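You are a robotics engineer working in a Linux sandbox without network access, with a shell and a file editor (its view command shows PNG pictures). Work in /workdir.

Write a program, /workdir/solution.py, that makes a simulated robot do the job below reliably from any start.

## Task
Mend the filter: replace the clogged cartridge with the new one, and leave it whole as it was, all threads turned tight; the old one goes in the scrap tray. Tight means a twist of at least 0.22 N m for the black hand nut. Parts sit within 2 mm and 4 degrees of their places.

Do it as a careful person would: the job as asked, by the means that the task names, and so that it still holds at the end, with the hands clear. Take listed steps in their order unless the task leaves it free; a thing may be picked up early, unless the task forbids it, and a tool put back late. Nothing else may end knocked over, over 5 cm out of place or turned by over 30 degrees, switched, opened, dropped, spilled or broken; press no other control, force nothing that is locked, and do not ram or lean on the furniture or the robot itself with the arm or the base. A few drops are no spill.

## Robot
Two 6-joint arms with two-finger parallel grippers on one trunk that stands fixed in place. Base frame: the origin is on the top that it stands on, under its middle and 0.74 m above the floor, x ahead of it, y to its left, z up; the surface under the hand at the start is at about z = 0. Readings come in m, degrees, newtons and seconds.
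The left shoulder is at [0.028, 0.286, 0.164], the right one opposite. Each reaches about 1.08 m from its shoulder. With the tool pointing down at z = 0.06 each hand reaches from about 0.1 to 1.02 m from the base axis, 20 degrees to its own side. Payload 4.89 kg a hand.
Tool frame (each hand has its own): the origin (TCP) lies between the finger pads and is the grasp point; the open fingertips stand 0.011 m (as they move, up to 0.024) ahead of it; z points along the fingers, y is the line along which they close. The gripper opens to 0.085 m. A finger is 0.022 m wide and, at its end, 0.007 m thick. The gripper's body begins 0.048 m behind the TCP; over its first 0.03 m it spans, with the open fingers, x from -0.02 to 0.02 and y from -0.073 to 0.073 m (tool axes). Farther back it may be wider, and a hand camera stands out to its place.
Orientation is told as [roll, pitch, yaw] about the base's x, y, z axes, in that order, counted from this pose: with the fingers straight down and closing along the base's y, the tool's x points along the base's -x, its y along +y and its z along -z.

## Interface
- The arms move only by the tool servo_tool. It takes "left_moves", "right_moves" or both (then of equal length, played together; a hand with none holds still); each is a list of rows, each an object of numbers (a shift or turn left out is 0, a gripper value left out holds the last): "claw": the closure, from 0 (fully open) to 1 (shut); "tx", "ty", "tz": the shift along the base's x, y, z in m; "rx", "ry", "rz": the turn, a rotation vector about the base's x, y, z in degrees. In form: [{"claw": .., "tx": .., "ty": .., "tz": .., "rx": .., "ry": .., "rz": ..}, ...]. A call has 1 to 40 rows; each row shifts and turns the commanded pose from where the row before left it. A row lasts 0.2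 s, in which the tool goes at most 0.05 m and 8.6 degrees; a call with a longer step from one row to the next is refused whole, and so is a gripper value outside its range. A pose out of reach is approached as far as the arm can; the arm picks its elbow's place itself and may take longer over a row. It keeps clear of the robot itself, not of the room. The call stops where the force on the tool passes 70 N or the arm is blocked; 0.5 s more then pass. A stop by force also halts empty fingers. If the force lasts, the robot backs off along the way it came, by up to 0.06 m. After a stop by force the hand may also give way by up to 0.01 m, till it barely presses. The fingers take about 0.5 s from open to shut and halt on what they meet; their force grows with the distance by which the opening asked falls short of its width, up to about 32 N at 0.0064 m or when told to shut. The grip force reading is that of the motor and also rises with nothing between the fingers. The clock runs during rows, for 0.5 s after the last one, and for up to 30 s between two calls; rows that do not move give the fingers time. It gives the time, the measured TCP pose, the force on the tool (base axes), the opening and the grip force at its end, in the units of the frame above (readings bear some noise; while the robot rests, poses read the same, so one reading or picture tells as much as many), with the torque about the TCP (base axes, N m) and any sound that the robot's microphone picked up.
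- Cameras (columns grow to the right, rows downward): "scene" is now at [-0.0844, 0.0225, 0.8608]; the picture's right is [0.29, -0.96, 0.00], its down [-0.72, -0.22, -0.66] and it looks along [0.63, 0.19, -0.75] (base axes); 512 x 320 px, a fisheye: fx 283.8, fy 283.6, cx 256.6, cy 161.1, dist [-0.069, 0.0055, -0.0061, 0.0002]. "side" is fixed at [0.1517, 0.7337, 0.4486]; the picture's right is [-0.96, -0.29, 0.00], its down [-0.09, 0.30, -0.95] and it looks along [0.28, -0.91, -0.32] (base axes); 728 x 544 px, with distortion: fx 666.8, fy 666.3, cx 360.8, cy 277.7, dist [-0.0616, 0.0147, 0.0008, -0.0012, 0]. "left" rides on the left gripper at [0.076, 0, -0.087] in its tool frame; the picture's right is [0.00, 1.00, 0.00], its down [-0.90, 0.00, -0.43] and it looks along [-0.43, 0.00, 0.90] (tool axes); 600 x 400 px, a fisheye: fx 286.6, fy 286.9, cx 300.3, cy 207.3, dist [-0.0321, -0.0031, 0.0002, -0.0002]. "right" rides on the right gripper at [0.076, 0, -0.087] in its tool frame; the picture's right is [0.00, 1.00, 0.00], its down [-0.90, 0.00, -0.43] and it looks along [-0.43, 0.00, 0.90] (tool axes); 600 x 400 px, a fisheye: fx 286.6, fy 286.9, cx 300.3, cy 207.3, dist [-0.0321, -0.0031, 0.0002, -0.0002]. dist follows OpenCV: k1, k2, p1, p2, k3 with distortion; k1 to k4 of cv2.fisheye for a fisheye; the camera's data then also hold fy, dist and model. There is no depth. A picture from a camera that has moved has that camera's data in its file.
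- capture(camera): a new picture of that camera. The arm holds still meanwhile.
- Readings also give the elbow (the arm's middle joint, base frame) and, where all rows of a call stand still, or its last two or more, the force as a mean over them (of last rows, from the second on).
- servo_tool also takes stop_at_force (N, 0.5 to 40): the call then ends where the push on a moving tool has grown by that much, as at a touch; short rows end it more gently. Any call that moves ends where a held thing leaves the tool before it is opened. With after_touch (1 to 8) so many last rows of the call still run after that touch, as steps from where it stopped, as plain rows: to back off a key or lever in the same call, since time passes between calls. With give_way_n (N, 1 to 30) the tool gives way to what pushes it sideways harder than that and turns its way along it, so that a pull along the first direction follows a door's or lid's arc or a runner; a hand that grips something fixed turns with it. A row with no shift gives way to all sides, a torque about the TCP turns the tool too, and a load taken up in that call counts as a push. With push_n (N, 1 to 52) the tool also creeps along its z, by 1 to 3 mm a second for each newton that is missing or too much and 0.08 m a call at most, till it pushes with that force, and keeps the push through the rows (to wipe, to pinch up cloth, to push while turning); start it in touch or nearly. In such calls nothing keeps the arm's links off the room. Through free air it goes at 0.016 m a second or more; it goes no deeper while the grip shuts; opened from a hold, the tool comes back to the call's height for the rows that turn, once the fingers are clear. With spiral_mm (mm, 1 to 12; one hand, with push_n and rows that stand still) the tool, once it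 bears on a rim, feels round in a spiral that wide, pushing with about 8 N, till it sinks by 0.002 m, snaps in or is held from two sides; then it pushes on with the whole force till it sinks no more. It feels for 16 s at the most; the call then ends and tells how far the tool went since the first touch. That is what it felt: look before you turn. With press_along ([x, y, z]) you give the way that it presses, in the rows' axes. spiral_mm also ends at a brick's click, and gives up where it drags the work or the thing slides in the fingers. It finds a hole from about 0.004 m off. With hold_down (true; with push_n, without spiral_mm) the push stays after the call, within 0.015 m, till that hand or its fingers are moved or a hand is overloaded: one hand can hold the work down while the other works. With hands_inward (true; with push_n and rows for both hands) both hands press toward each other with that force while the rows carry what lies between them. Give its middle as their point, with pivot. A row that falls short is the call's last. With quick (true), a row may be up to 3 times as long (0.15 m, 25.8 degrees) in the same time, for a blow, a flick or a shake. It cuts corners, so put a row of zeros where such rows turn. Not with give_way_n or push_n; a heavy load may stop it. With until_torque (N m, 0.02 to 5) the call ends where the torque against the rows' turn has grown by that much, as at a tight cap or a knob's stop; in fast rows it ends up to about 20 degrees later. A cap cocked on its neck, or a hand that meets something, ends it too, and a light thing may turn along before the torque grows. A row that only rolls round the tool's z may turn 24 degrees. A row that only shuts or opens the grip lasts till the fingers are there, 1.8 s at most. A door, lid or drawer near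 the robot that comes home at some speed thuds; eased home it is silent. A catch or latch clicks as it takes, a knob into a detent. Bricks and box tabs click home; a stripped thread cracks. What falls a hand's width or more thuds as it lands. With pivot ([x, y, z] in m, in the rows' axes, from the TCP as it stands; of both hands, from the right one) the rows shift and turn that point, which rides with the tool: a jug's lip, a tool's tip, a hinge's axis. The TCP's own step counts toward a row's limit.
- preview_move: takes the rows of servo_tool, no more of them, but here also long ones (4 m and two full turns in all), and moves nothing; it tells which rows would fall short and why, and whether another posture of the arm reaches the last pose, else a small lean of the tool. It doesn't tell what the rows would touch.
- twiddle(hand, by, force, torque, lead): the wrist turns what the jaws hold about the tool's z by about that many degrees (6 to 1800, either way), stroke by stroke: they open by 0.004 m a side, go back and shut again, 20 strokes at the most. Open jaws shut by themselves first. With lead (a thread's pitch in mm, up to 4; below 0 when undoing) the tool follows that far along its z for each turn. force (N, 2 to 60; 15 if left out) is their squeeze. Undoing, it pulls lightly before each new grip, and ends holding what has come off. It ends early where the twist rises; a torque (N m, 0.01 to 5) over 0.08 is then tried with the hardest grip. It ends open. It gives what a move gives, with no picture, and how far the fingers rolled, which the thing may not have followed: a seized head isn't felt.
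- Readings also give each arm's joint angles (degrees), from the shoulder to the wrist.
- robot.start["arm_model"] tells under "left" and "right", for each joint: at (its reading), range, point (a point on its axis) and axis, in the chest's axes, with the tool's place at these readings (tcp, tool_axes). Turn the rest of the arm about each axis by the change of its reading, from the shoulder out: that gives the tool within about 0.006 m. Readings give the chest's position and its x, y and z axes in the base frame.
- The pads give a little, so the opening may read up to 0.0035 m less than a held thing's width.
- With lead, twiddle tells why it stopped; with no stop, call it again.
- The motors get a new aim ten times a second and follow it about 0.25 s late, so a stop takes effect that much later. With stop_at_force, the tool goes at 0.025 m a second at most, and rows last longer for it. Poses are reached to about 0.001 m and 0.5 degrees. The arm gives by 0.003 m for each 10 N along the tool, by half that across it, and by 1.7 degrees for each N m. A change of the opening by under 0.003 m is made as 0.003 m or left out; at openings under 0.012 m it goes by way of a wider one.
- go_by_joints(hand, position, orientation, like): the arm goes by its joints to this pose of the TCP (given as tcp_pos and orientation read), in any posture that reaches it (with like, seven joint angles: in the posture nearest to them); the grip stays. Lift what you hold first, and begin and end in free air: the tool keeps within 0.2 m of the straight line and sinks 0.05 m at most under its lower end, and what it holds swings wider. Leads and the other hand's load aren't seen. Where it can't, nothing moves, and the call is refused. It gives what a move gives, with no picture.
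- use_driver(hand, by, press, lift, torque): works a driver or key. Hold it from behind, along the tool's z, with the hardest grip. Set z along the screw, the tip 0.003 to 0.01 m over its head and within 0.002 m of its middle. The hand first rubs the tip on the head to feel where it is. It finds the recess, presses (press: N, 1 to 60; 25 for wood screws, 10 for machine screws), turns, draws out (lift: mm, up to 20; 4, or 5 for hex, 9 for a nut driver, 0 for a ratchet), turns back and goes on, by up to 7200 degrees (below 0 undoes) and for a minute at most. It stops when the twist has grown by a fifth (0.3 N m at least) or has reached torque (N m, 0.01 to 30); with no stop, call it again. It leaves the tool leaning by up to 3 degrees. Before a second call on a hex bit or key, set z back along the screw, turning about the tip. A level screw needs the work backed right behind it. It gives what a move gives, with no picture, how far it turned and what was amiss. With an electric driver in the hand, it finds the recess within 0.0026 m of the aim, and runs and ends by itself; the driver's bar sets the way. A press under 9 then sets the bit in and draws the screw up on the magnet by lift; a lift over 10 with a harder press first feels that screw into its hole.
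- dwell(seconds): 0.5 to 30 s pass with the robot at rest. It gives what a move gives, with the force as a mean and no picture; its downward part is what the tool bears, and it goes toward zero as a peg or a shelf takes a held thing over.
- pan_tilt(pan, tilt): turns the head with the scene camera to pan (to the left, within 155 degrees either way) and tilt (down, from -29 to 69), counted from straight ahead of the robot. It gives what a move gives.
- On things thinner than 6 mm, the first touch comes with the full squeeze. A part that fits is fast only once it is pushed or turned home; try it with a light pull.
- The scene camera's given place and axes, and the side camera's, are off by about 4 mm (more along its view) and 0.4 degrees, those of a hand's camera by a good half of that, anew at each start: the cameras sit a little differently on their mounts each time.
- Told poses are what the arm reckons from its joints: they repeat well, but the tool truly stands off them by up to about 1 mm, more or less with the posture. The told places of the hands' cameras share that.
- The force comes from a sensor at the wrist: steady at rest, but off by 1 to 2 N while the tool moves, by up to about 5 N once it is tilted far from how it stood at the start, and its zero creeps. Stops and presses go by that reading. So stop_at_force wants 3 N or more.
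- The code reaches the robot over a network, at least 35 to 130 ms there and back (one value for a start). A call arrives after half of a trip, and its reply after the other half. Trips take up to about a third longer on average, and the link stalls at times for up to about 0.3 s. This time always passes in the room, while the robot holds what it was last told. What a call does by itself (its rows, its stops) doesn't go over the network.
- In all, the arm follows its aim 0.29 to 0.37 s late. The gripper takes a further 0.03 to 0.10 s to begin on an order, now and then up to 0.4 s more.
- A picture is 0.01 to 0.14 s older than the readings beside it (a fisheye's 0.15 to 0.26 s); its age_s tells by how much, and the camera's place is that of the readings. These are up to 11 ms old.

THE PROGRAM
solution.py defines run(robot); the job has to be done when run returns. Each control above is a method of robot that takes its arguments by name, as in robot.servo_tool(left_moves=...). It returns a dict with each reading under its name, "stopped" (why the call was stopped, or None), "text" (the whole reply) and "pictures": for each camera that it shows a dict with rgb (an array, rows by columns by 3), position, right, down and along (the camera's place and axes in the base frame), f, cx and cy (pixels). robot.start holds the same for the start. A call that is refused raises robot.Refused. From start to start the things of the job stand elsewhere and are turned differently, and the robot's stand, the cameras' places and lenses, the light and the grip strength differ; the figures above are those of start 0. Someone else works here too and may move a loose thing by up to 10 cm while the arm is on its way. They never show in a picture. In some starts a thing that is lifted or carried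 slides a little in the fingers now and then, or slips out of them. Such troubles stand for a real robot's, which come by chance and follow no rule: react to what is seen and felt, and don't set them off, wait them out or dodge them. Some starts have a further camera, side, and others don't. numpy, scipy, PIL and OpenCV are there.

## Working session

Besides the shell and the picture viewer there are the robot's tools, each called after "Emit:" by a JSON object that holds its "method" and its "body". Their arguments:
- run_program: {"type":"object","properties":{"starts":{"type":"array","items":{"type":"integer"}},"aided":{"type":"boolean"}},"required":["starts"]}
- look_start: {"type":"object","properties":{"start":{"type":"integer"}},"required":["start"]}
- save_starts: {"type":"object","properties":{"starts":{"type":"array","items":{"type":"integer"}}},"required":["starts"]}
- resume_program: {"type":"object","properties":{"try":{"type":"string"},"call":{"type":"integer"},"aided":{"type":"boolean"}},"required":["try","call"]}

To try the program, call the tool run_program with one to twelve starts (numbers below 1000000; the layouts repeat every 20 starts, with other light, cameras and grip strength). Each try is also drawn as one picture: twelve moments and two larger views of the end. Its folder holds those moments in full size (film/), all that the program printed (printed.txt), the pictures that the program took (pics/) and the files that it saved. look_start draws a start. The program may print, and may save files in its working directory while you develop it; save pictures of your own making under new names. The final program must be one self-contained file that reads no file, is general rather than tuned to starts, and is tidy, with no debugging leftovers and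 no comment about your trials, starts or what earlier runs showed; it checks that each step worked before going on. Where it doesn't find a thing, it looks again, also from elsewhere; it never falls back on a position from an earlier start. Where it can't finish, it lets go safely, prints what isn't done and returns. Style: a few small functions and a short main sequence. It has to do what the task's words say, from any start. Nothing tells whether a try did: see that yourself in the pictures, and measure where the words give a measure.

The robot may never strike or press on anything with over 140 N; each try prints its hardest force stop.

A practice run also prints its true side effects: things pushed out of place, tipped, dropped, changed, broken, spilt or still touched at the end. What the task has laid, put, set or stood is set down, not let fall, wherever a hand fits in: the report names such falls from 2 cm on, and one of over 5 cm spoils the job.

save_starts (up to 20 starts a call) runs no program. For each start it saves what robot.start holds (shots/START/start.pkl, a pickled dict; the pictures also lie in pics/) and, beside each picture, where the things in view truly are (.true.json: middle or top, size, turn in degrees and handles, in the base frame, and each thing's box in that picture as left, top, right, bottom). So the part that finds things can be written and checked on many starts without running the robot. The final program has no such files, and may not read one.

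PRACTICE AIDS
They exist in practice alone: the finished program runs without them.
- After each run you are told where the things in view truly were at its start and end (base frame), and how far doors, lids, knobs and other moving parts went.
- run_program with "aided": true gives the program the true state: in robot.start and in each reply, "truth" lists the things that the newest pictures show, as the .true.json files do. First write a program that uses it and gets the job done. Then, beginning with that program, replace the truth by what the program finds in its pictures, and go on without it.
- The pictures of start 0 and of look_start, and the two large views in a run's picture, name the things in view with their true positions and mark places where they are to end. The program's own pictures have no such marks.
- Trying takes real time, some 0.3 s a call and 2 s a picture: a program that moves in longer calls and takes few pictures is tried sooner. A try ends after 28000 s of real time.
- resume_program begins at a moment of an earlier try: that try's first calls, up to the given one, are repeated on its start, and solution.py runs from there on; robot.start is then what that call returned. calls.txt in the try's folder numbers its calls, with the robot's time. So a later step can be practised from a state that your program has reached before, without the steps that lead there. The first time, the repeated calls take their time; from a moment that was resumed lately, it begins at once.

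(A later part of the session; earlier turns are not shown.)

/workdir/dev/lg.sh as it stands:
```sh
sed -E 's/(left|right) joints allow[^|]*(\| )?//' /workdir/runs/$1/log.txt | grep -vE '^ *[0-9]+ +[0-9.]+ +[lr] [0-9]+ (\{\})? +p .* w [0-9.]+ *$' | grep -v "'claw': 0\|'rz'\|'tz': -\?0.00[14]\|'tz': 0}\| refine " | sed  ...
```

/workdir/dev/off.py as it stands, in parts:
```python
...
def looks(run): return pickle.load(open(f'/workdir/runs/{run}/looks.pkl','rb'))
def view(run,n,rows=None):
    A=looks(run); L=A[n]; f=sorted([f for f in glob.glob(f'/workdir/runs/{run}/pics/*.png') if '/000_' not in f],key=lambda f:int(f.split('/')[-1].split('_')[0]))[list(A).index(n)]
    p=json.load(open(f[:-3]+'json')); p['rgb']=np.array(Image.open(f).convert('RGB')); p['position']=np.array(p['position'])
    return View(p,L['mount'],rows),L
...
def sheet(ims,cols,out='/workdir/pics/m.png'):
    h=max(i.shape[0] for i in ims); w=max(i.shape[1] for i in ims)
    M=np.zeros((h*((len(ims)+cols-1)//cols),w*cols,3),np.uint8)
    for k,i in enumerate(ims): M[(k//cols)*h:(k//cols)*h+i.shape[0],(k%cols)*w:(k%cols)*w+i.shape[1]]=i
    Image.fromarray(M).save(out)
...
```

```bash
cd /workdir; for s in 3 6 9 11 13 14 17 19; do echo "== $s"; sh dev/lg.sh 015_start$s | grep -E "leant|saf6.*TOUCH|out of reach|blocked" | cut -c1-230 | head -8; done; python3 - <<'EOF'
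exec(open('/workdir/dev/off.py').read())
for s in (11,14,17):
  last=None
  for n,L in looks(f'015_start{s}').items():
    t=L['truth'].get('water filter leaflet')
    if t and t['centre']!=last: print(s,n,t['centre'],t['yaw'],t.get('size')); last=t['centre']
EOF
sh dev/lg.sh 015_start3 | awk '/DROP/{f=1} f' | head -40
```

```text
== 3
== 6
== 9
== 11
 198 349.9 r 18 saf6 p [572.4 -59.1 127.7] [-0.1, 55.0, 4.0] F [-1.8, 4.6, 0.2] w 0.0853 TOUCH
== 13
== 14
 181 319.0 r 15 saf6 p [512.3 -52.8 139.9] [-0.1, 44.2, 39.3] F [1.2, -0.7, -1.3] w 0.0848 TOUCH
 192 341.2 r 14 saf6 p [513.4 -54.2 135.0] [-0.2, 44.6, 38.3] F [0.4, -0.4, 0.3] w 0.0848 TOUCH
 212 377.8 r 15 saf6 p [513.4 -53.5 128.3] [-0.4, 44.9, 38.2] F [1.2, -0.5, -0.6] w 0.0848 TOUCH
 217 385.8 r 21 saf6 p [459.6 -96.8 55.5] [0.3, 45.1, 39.2] F [1.4, -0.4, -0.6] w 0.0848 the right wrist leant on something, up to 4 N
 457 779.6 l 32 p [ 200.9 -103.0 209.2] [-0.1, 42.4, -147.5] F [1.8, -2.4, 0.9] w 0.0852 left hand out of reach, approached as far as the arm can: row 6 (row 6: the arm would meet the other arm; short by 0.006 m and 3.0 degrees)
 460 782.0 l 28 p [ 200.9 -103.0 209.1] [-0.1, 42.5, -147.6] F [1.9, -2.2, 0.7] w 0.0852 left hand out of reach, approached as far as the arm can: row 3 (row 3: the arm would meet the other arm; short by 0.014 m and 6.0 degrees)
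 465 794.9 l 29 p [ 201.5 -102.3 209.0] [-0.1, 42.4, -147.1] F [1.8, -2.5, 0.9] w 0.0852 left hand out of reach, approached as far as the arm can: row 3 (row 3: the arm would meet the other arm; short by 0.023 m and 6.0 degrees)
 467 796.7 l 2 p [ 201.5 -102.3 209.0] [-0.1, 42.5, -147.1] F [1.9, -2.7, 0.8] w 0.0852 left hand out of reach, approached as far as the arm can: row 1 (row 1: the arm would meet the other arm; short by 0.02 m and 0.0 degrees)
== 17
 206 335.5 l 5 saf6 p [598.0 4.3 190.7] [0.5, 54.8, -89.7] F [0.0, 0.8, -1.6] w 0.0853 TOUCH
 316 485.3 l 21 p [ 342.5 -296.8 341.5] [0.2, 11.5, 12.8] F [0.1, 0.1, 1.1] w 0.0853 left hand out of reach, approached as far as the arm can: row 16 (row 16: the arm would meet the other arm; short by 0.003 m and 1.0 degrees)
 394 638.4 r 17 saf6 p [578.8 -92.1 116.8] [-0.1, 55.0, 28.9] F [0.2, 1.1, -1.5] w 0.0853 the right wrist leant on something, up to 17 N
 422 689.4 r 18 saf6 p [ 581.4 -101.6 113.7] [-0.3, 55.1, 25.9] F [0.1, 1.3, -1.5] w 0.0853 the right wrist leant on something, up to 5 N
 455 758.9 r 17 saf6 p [576.5 -91.4 114.4] [0.4, 55.0, 29.7] F [0.0, 1.3, -1.8] w 0.0853 the right wrist leant on something, up to 10 N
 481 804.1 r 18 saf6 p [576.1 -95.4 113.8] [-0.7, 54.8, 27.2] F [0.2, 1.0, -1.6] w 0.0853 the right wrist leant on something, up to 11 N
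 512 871.4 r 17 saf6 p [578.4 -96.6 115.3] [-0.2, 55.1, 27.6] F [0.4, 1.2, -1.8] w 0.0853 the right wrist leant on something, up to 7 N
 564 973.4 r 17 saf6 p [578.8 -95.7 117.0] [-0.6, 55.3, 27.4] F [0.3, 1.1, -1.6] w 0.0853 the right wrist leant on something, up to 8 N
== 19
11 6 [0.544, 0.189, 0.133] -89.0 [0.42, 0.193, 0.265]
11 192 [0.545, 0.189, 0.133] -89.0 [0.42, 0.193, 0.265]
11 203 [0.606, 0.182, 0.133] -69.0 [0.42, 0.193, 0.265]
11 216 [0.604, 0.19, 0.133] -69.0 [0.42, 0.193, 0.265]
11 232 [0.604, 0.192, 0.133] -69.0 [0.42, 0.193, 0.265]
14 12 [0.606, -0.032, 0.133] -91.0 [0.42, 0.193, 0.265]
14 205 [0.616, -0.029, 0.133] -92.0 [0.42, 0.193, 0.265]
17 6 [0.616, 0.132, 0.133] -93.0 [0.42, 0.193, 0.265]
17 219 [0.649, 0.116, 0.133] -87.0 [0.42, 0.193, 0.265]
17 274 [0.714, 0.118, 0.139] -83.0 [0.42, 0.193, 0.265]
17 288 [0.692, 0.118, 0.133] -83.0 [0.42, 0.193, 0.265]
17 396 [0.718, 0.118, 0.139] -83.0 [0.42, 0.193, 0.265]
17 403 [0.693, 0.118, 0.133] -83.0 [0.42, 0.193, 0.265]
17 424 [0.723, 0.118, 0.14] -83.0 [0.42, 0.193, 0.265]
17 427 [0.696, 0.117, 0.133] -83.0 [0.42, 0.193, 0.265]
17 457 [0.719, 0.117, 0.138] -83.0 [0.42, 0.193, 0.265]
17 462 [0.696, 0.117, 0.133] -82.0 [0.42, 0.193, 0.265]
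17 483 [0.72, 0.117, 0.138] -83.0 [0.42, 0.193, 0.265]
17 486 [0.696, 0.117, 0.133] -82.0 [0.42, 0.193, 0.265]
17 514 [0.721, 0.117, 0.139] -83.0 [0.42, 0.193, 0.265]
17 519 [0.7, 0.117, 0.133] -81.0 [0.42, 0.193, 0.265]
17 566 [0.722, 0.117, 0.137] -82.0 [0.42, 0.193, 0.265]
 176 325.8 DROP clogged cartridge [305.8 -65.2 307.0]
 177 326.8 !! Trouble('the clogged cartridge slipped out of the fingers') [305.8 -65.2 307.0 3.8 3.2 2.2] 
 177 326.8 > recover
 180 331.4 > scrap clogged cartridge
 180 331.4 > over_part clogged cartridge
 180 331.4 > survey
 186 339.6 match clogged cartridge 0.00 [ 26.7 -88.4 51.0] ERR [-207.3 3.6 31.0] tilt 90
 186 339.6 match clogged cartridge 0.00 [ 21.6 -245.5 51.0] ERR [-212.4 -153.5 31.0] tilt 90
 186 339.6 match clogged cartridge 0.00 [ 22.0 245.6 50.9] ERR [-212.0 337.6 30.9] tilt 90
 186 339.6 match clogged cartridge 0.00 [ 27.8 284.9 51.6] ERR [-206.2 376.9 31.6] tilt 90
 186 339.6 match clogged cartridge 0.96 [231.7 -93.1 19.1] ax (171, 0) ERR [-2.3 -1.1 -0.9] tilt 90
 186 339.6 match clogged cartridge 0.96 [231.7 -93.1 19.4] ax (-9, 0) ERR [-2.3 -1.1 -0.6] tilt 90
 186 339.6 match clogged cartridge 0.53 [233.3 -77.4 17.8] ax (-6, -1) ERR [-0.7 14.6 -2.2] tilt 90
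 186 339.6 match clogged cartridge 0.00 [168.2 23.1 24.3] ax (3, 1) ERR [-65.8 115.1 4.3] tilt 90
 186 339.6 search clogged cartridge 2 2.5s
 187 339.6 preview: (row 12: the arm would meet the robot's body; short by 0.027 m and 14.
   ... 2 previews
 188 339.6 > change_arms
 190 348.3 preview: (row 13: the arm would meet the robot's body; short by 0.043 m and 13.
   ... 2 previews
 191 348.3 > change_arms
 193 350.4 preview: (row 12: the arm would meet the robot's body; short by 0.03 m and 10.0
   ... 2 previews
 194 350.4 > change_arms
 196 352.4 preview: (row 13: the arm would meet the robot's body; short by 0.038 m and 12.
   ... 2 previews
 197 352.4 > change_arms
 198 354.7 > survey
 204 363.5 match clogged cartridge 0.00 [150.9 258.8 51.0] ERR [-83.1 350.8 31.0] tilt 90
 204 363.5 match clogged cartridge 0.00 [148.0 456.5 51.0] ERR [-86.0 548.5 31.0] tilt 90
 204 363.5 match clogged cartridge 0.00 [ 151.2 -444.6 51.0] ERR [ -82.8 -352.6 31.0] tilt 90
 204 363.5 match clogged cartridge 0.00 [159.6 286.5 51.3] ERR [-74.4 378.5 31.3] tilt 90
 204 363.5 match clogged cartridge 0.91 [231.4 -93.8 23.5] ax (172, 1) ERR [-2.6 -1.8 3.5] tilt 90
 204 363.5 match clogged cartridge 0.92 [231.3 -94.1 23.7] ax (-8, -1) ERR [-2.7 -2.1 3.7] tilt 90
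 204 363.5 match clogged cartridge 0.72 [233.0 -85.7 24.5] ax (169, 1) ERR [-1.0 6.3 4.5] tilt 90
 204 363.5 match clogged cartridge 0.60 [233.4 -83.0 24.6] ax (-9, -1) ERR [-0.6 9.0 4.6] tilt 90
 204 363.5 search clogged cartridge 1 1.9s
 205 363.5 preview: (row 12: the arm would meet the robot's body; short by 0.022 m and 10.
   ... 2 previews
 206 363.5 > change_arms
```

```bash
cd /workdir && cat > /tmp/a.py <<'EOF'
exec(open('/workdir/dev/off.py').read())
import re
ims=[]
for s in (3,6,9,11,14,17,19):
    r=f'015_start{s}'; A=looks(r)
    for l in open(f'runs/{r}/log.txt'):
        if 'DROP' in l:
            n=int(l.split()[0]); k=[k for k in A if k>n and 'survey' in A[k]['by']]
            if k and k[0]-n<25:
                im=view(r,k[0])[0].picture['rgb'][:300,60:540].copy(); cv2.putText(im,f'{s} {n} '+l.split()[3],(5,20),0,.7,(255,255,0),2); ims.append(im)
sheet(ims,4)
EOF
python3 /tmp/a.py
```

```text
(no output)
```

View /workdir/pics/m.png

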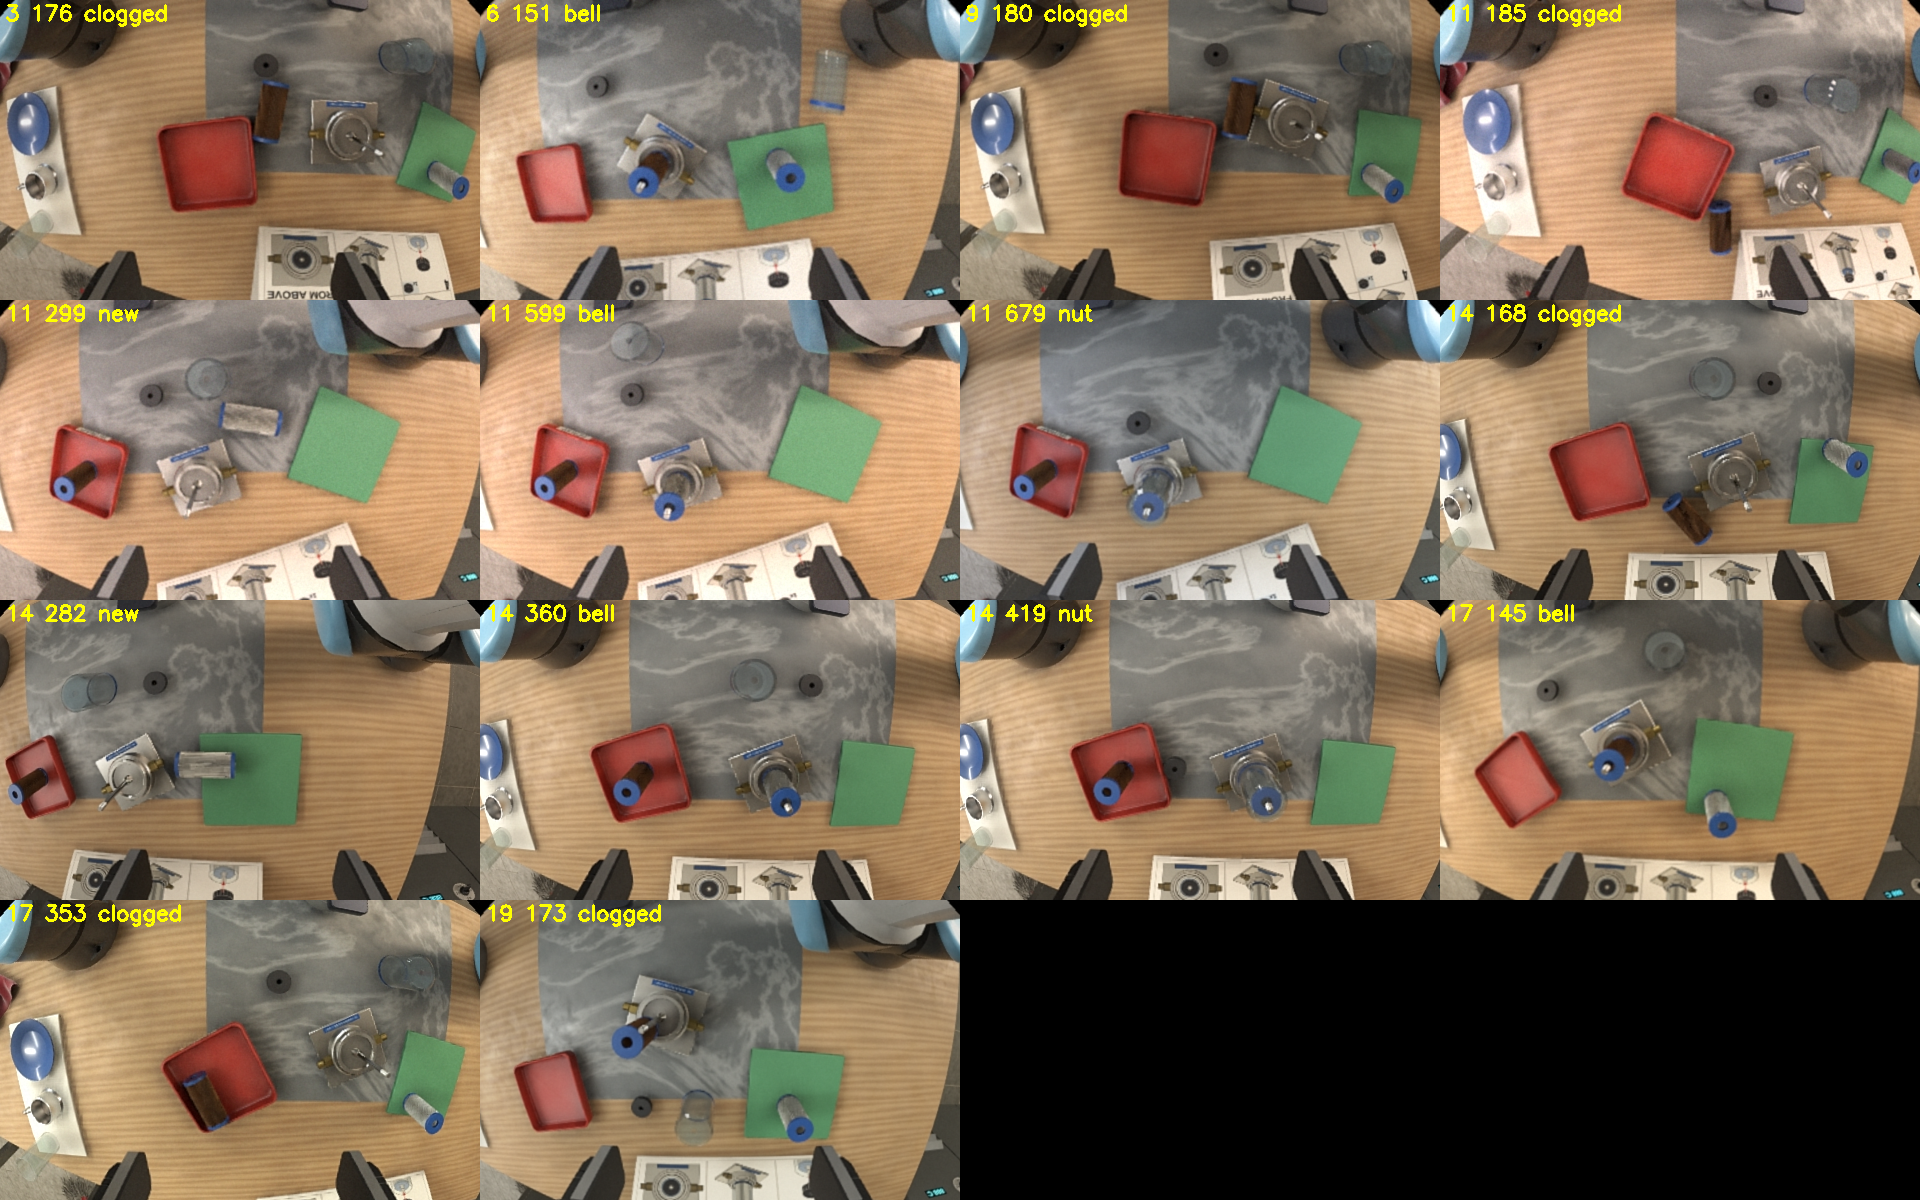

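```bash
cd /workdir && sh dev/lg.sh 015_start6 | awk '/DROP/{f=1} f' | sed -n '6,44p' | cut -c1-200; echo; sh dev/lg.sh 015_start13 | grep -B8 -A12 'not between' | cut -c1-200;  sh dev/lg.sh 015_start14 | awk '/DROP nut/{f=1} f' | sed -n '12,44p' | cut -c1-200
```

```text
 155 271.0 > over_part bell
 155 271.0 > survey
 161 279.0 match bell 0.34 [243.7 329.8 54.2] ERR [68.7 13.8 25.2] tilt 90
 161 279.0 match bell 0.37 [192.1 331.1 53.7] ERR [17.1 15.1 24.7] tilt 90
 161 279.0 match bell 0.36 [243.4 74.7 56.2] ERR [ 68.4 -241.3 27.2] tilt 90
 161 279.0 match bell 0.35 [275.8 23.5 56.6] ERR [ 100.8 -292.5 27.6] tilt 90
 161 279.0 match bell 0.42 [ 245.2 -431.8 53.7] ax (0, -90) ERR [ 70.2 -747.8 24.7] tilt 90
 161 279.0 match bell 0.40 [ 304.8 -395.1 52.7] ax (0, -90) ERR [ 129.8 -711.1 23.7] tilt 90
 161 279.0 match bell 0.34 [274.5 18.2 55.2] ax (0, -90) ERR [ 99.5 -297.8 26.2] tilt 90
 161 279.0 match bell 0.37 [ 186.1 -409.9 55.9] ax (0, -90) ERR [ 11.1 -725.9 26.9] tilt 90
 161 279.0 match bell 0.71 [176.8 317.0 28.2] ax (176, 0) ERR [ 1.8 1.0 -0.8] tilt 90
 161 279.0 match bell 0.46 [255.5 294.7 31.2] ax (-3, 0) ERR [ 80.5 -21.3 2.2] tilt 90
 161 279.0 match bell 0.56 [176.0 296.8 28.8] ax (179, -1) ERR [ 1.0 -19.2 -0.2] tilt 90
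 161 279.0 match bell 0.47 [256.7 322.3 28.5] ax (-5, 2) ERR [81.7 6.3 -0.5] tilt 90
 161 279.0 search bell 11 9.0s
 162 279.0 preview: (row 9: the arm can't take that pose from this posture; short by 0.015
   ... 4 previews
 165 279.0 > change_arms
 167 294.6 preview: (row 10: the arm would meet the other arm; short by 0.055 m and 12.0 d
   ... 4 previews
 170 294.6 > change_arms
 172 296.6 preview: (row 8: the arm would meet the robot's body; short by 0.016 m and 5.0 
   ... 4 previews
 175 296.6 > change_arms
 177 298.6 preview: (row 10: the arm would meet the other arm; short by 0.051 m and 12.0 d
   ... 4 previews
 180 298.6 > change_arms
 182 300.7 preview: (row 8: the arm would meet the robot's body; short by 0.067 m and 0.0 
   ... 2 previews
 183 300.7 > change_arms
 187 311.2 r 6 saf6 p [256.9 322.4 169.3] [0.0, -0.2, -4.8] F [0.1, 0.3, 0.0] w 0.0852 
 189 312.2 match bell 0.38 [254.6 310.4 29.7] ax (-5, 0) ERR [78.6 -6.6 0.7] tilt 90
 190 312.2 preview: (row 5: the arm would meet the other arm; short by 0.063 m and 0.0 deg
 193 324.6 r 26 saf6 p [254.3 310.8 70.5] [0.2, 0.0, 175.5] F [0.0, 0.4, -0.1] w 0.0852 
 195 325.5 match bell 0.49 [252.8 311.8 26.6] ax (-6, 1) ERR [76.8 -5.2 -2.4] tilt 90
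 196 325.5 preview: (row 15: the arm would meet the other arm; short by 0.067 m and 0.0 de
 200 328.6 match bell 0.46 [252.7 311.9 26.6] ax (-5, 1) ERR [76.7 -5.1 -2.4] tilt 90
 200 328.6 > take_up bell
 201 328.6 preview: (row 14: the arm would meet the other arm; short by 0.009 m and 0.0 de

 381 615.0 > stand_up nut
 381 615.0 > over_part nut
 384 622.6 r 7 saf6 p [274.7 16.1 167.6] [-0.3, 0.0, 150.2] F [0.2, -0.2, 0.2] w 0.0853 
 386 623.5 match nut 0.80 [275.5 15.5 11.9] ERR [-0.5 -0.5 0.9] tilt 0
 386 623.5 > take_up nut
 389 630.3 r 21 saf6 p [275.8 15.7 66.8] [-0.2, 0.1, 150.2] F [-0.1, 0.3, 0.1] w 0.0853 
 391 634.2 r 8 saf6 p [275.6 15.6 26.9] [0.3, -0.2, 149.7] F [-0.1, -0.3, 0.5] w 0.0853 
 393 635.0 match nut 0.53 [275.6 14.8 12.3] ERR [-0.4 -1.2 1.3] tilt 0
 393 635.0 !! Trouble('the nut is not between the fingers') [275.6 15.6 27.1 0.3 -0.2 149.7] 
 393 635.0 > recover
 395 637.2 > fasten nut
 395 637.2 > stand_up nut
 395 637.2 > over_part nut
 399 639.8 match nut 0.69 [275.2 15.3 11.5] ERR [-0.8 -0.7 0.5] tilt 0
 399 639.8 > take_up nut
 403 645.8 r 9 saf6 p [275.6 14.7 26.7] [-0.1, 0.1, 149.6] F [-0.1, 0.0, 0.7] w 0.0853 
 405 646.6 match nut 0.55 [274.9 15.0 11.3] ERR [-1.1 -1.0 0.3] tilt 0
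 406 648.7 r 1 {'claw': 1} p [275.5 14.7 26.9] [-0.1, 0.1, 149.7] F [0.1, -0.1, 0.4] w 0.0381 
 406 648.7 > put_on nut
 406 648.7 > over_filter
 409 656.0 match label 1.00 [189.7 32.1 10.0] ax (174, 0) ERR [ -0.3 -0.9 -66.0] tilt 0
 433 734.2 > fasten nut
 433 734.2 > stand_up nut
 433 734.2 > over_part nut
 433 734.2 > survey
 439 742.6 match nut 0.39 [336.8 -1.3 17.8] ERR [ 7.8 184.7 6.8] tilt 0
 439 742.6 match nut 0.46 [ 327.9 -185.5 10.1] ERR [-1.1 0.5 -0.9] tilt 0
 439 742.6 match nut 0.00 [ 403.7 -324.2 15.9] ERR [ 74.7 -138.2 4.9] tilt 0
 439 742.6 match nut 0.35 [299.0 -52.1 16.2] ERR [-30.0 133.9 5.2] tilt 0
 439 742.6 match nut 0.00 [302.0 -54.5 18.9] ax (0, -90) ERR [-27.0 131.5 7.9] tilt 0
 439 742.6 match nut 0.00 [300.5 -88.2 5.6] ax (0, -90) ERR [-28.5 97.8 -5.4] tilt 0
 439 742.6 match nut 0.00 [ 316.9 -192.7 11.1] ax (0, -90) ERR [-12.1 -6.7 0.1] tilt 0
 439 742.6 match nut 0.26 [393.9 -19.0 13.3] ax (0, -90) ERR [ 64.9 167.0 2.3] tilt 0
 439 742.6 match nut 0.61 [296.1 -79.6 18.4] ax (25, 4) ERR [-32.9 106.4 7.4] tilt 0
 439 742.6 match nut 0.64 [302.2 -75.1 18.7] ax (-156, -4) ERR [-26.8 110.9 7.7] tilt 0
 439 742.6 match nut 0.59 [293.5 -56.4 22.8] ax (-157, -2) ERR [-35.5 129.6 11.8] tilt 0
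 439 742.6 match nut 0.64 [ 273.7 -295.0 23.8] ax (-170, 0) ERR [ -55.3 -109.0 12.8] tilt 0
 439 742.6 search nut 5 9.8s
 440 742.6 preview: (row 14: the arm would meet the robot's body; short by 0.003 m and 2.0
   ... 2 previews
 441 742.6 > change_arms
 443 758.5 preview: (row 11: the arm would meet the other arm; short by 0.043 m and 12.0 d
   ... 2 previews
 444 758.5 > change_arms
 445 760.4 > change_arms
 446 762.1 > change_arms
 448 763.9 preview: (row 16: the arm would meet the robot's body; short by 0.063 m and 0.0
   ... 2 previews
 449 763.9 > change_arms
 451 765.8 preview: (row 14: the arm would meet the other arm; short by 0.033 m and 0.0 de
 454 776.5 l 14 saf6 p [ 187.2 -103.5 131.3] [-0.3, 44.9, -156.6] F [1.9, -2.3, 2.0] w 0.0852 
 456 777.4 match nut 0.49 [300.3 -70.3 24.7] ax (-162, 0) ERR [-28.7 115.7 13.7] tilt 0
 456 777.4 > survey
 457 779.6 l 32 p [ 200.9 -103.0 209.2] [-0.1, 42.4, -147.5] F [1.8, -2.4, 0.9] w 0.0852 left hand out of reach, approached as far as the arm can: row 6 (row 6: the arm would meet the other arm; short
```

```bash
cd /workdir && sh dev/lg.sh 015_start11 | awk '/DROP new/{f=1} f' | grep -E "> (take_up|set_down|survey|put_on|refit|fasten)|!!|DROP|search" | cut -c1-120 | tr '\n' ';'; echo; sh dev/lg.sh 015_start17 | awk '/DROP bell/{f=1} /> scrap/{f=0} f' | grep -v preview | head -50 | cut -c1-150
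```

```text
 299 502.1 DROP new cartridge [312.6 208.3 290.2]; 300 503.1 !! Trouble('the new cartridge slipped out of the fingers') [312.6 208.3 290.2 -0.1 0.0 6.9] ; 303 507.4 > refit new cartridge; 303 507.4 > survey; 309 515.3 search new cartridge 2 2.3s; 316 525.7 > take_up new cartridge; 326 539.6 > set_down new cartridge; 366 609.6 > survey; 372 620.1 search new cartridge 2 2.3s; 379 630.3 > take_up new cartridge; 389 644.9 > set_down new cartridge; 428 700.7 > survey; 434 711.2 search new cartridge 2 2.5s; 441 721.3 > take_up new cartridge; 451 736.0 > set_down new cartridge; 490 791.6 > survey; 496 802.2 search new cartridge 2 2.6s; 503 812.9 > take_up new cartridge; 513 830.5 > set_down new cartridge; 534 859.0 > take_up new cartridge; 541 868.6 > put_on new cartridge; 557 901.1 > refit bell; 566 911.7 > survey; 572 921.0 search bell 12 9.9s; 588 954.8 > take_up bell; 595 964.1 > put_on bell; 599 969.7 DROP bell [122.6 23.0 207.8]; 600 970.6 !! Trouble('the bell slipped out of the fingers') [122.6 23.0 207.7 -0.1 0.3 210.2] ; 603 975.0 > refit bell; 603 975.0 > survey; 609 987.5 search bell 11 9.4s; 636 1036.8 > take_up bell; 643 1046.3 > put_on bell; 662 1081.0 > fasten nut; 667 1086.9 > take_up nut; 675 1100.3 > put_on nut; 679 1108.1 DROP nut [323.6 62.3 227.3]; 680 1109.0 !! Trouble('the nut slipped out of the fingers') [323.6 62.3 227.3 -0.1 -0.3 15.1] ; 683 1113.4 > fasten nut; 683 1113.4 > survey; 689 1121.7 search nut 4 9.6s; 694 1138.7 > take_up nut; 702 1152.3 > put_on nut;
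 145 244.1 DROP bell [139.5 119.7 250.0]
 146 244.9 !! Trouble('the bell slipped out of the fingers') [139.6 119.7 250.0 -0.2 -0.3 30.1] 
 146 244.9 > recover
 149 249.0 > remove bell
 149 249.0 > stand_up bell
 149 249.0 > over_part bell
 149 249.0 > survey
 155 256.9 match bell 0.39 [276.9 10.7 58.0] ERR [ 136.9 -110.3 7.0] tilt 0
 155 256.9 match bell 0.42 [221.1 14.7 52.1] ERR [ 81.1 -106.3 1.1] tilt 0
 155 256.9 match bell 0.36 [250.0 69.2 55.2] ERR [110.0 -51.8 4.2] tilt 0
 155 256.9 match bell 0.42 [218.0 24.7 52.5] ERR [ 78.0 -96.3 1.5] tilt 0
 155 256.9 match bell 0.38 [ 364.0 -461.2 56.8] ax (0, -90) ERR [ 224.0 -582.2 5.8] tilt 0
 155 256.9 match bell 0.38 [ 307.2 -434.2 54.4] ax (0, -90) ERR [ 167.2 -555.2 3.4] tilt 0
 155 256.9 match bell 0.42 [ 324.7 -425.5 57.7] ax (0, -90) ERR [ 184.7 -546.5 6.7] tilt 0
 155 256.9 match bell 0.32 [420.4 224.4 59.9] ax (0, -90) ERR [280.4 103.4 8.9] tilt 0
 155 256.9 match bell 0.39 [206.0 9.5 30.6] ax (-154, -1) ERR [ 66.0 -111.5 -20.4] tilt 0
 155 256.9 match bell 0.37 [293.5 7.6 29.2] ax (21, 1) ERR [ 153.5 -113.4 -21.8] tilt 0
 155 256.9 match bell 0.25 [221.3 42.5 32.1] ax (161, -2) ERR [ 81.3 -78.5 -18.9] tilt 0
 155 256.9 match bell 0.36 [267.5 -11.9 31.9] ax (-87, 0) ERR [ 127.5 -132.9 -19.1] tilt 0
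 155 256.9 search bell 11 9.3s
 159 273.1 match bell 0.40 [219.4 23.1 56.1] ERR [ 79.4 -97.9 5.1] tilt 0
 162 279.1 l 14 saf6 p [193.3 8.0 132.0] [-0.1, 34.9, -149.9] F [0.3, 0.1, -0.5] w 0.0853 
 164 279.9 match bell 0.20 [209.4 28.2 55.9] ERR [ 69.4 -92.8 4.9] tilt 0
 177 289.7 l 4 saf6 p [ 388.1 -316.5 180.5] [-0.4, 55.2, 59.9] F [-0.8, 4.3, -2.4] w 0.0853 
 179 290.6 match bell 0.25 [ 334.2 -421.3 58.1] ax (0, -90) ERR [ 194.2 -542.3 7.1] tilt 0
 184 296.7 l 6 saf6 p [205.7 9.4 171.4] [0.4, -0.1, 25.9] F [-0.3, -0.1, 0.6] w 0.0853 
 186 297.5 match bell 0.23 [211.9 0.9 31.4] ax (-153, 0) ERR [ 71.9 -120.1 -19.6] tilt 0
 186 297.5 > survey
 192 305.7 match bell 0.32 [554.6 2.9 52.3] ERR [ 414.6 -118.1 1.3] tilt 0
 192 305.7 match bell 0.37 [547.2 -26.9 57.9] ERR [ 407.2 -147.9 6.9] tilt 0
 192 305.7 match bell 0.34 [285.6 -3.6 54.3] ERR [ 145.6 -124.6 3.3] tilt 0
 192 305.7 match bell 0.30 [211.6 28.2 54.7] ERR [ 71.6 -92.8 3.7] tilt 0
 192 305.7 match bell 0.43 [597.8 130.2 55.2] ax (0, -90) ERR [457.8 9.2 4.2] tilt 0
 192 305.7 match bell 0.42 [573.2 96.0 54.6] ax (0, -90) ERR [433.2 -25.0 3.6] tilt 0
 192 305.7 match bell 0.40 [ 334.8 -392.9 52.6] ax (0, -90) ERR [ 194.8 -513.9 1.6] tilt 0
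 192 305.7 match bell 0.31 [ 396.9 -437.8 57.5] ax (0, -90) ERR [ 256.9 -558.8 6.5] tilt 0
 192 305.7 match bell 0.45 [211.4 4.0 32.1] ax (-153, 4) ERR [ 71.4 -117.0 -18.9] tilt 0
 192 305.7 match bell 0.41 [288.9 -17.9 33.1] ax (-83, 1) ERR [ 148.9 -138.9 -17.9] tilt 0
 192 305.7 match bell 0.28 [ 344.8 -110.5 30.6] ax (-176, -2) ERR [ 204.8 -231.5 -20.4] tilt 0
 192 305.7 match bell 0.44 [592.4 125.4 28.0] ax (-161, -1) ERR [452.4 4.4 -23.0] tilt 0
 192 305.7 search bell 12 9.1s
 197 320.8 l 6 saf6 p [211.7 4.4 172.6] [0.0, -0.1, 26.8] F [0.0, -0.1, 1.1] w 0.0853 
 199 321.6 match bell 0.29 [212.5 1.2 31.7] ax (-153, 2) ERR [ 72.5 -119.8 -19.3] tilt 0
 199 321.6 > change_arms
 200 326.9 > change_arms
 206 335.5 l 5 saf6 p [598.0 4.3 190.7] [0.5, 54.8, -89.7] F [0.0, 0.8, -1.6] w 0.0853 TOUCH
 206 335.5 !! Trouble('the left hand fell short of its aim') [598.0 4.3 190.7 0.5 54.8 -89.7] 
 206 335.5 > recover
 208 337.3 > remove bell
 208 337.3 > stand_up bell
```

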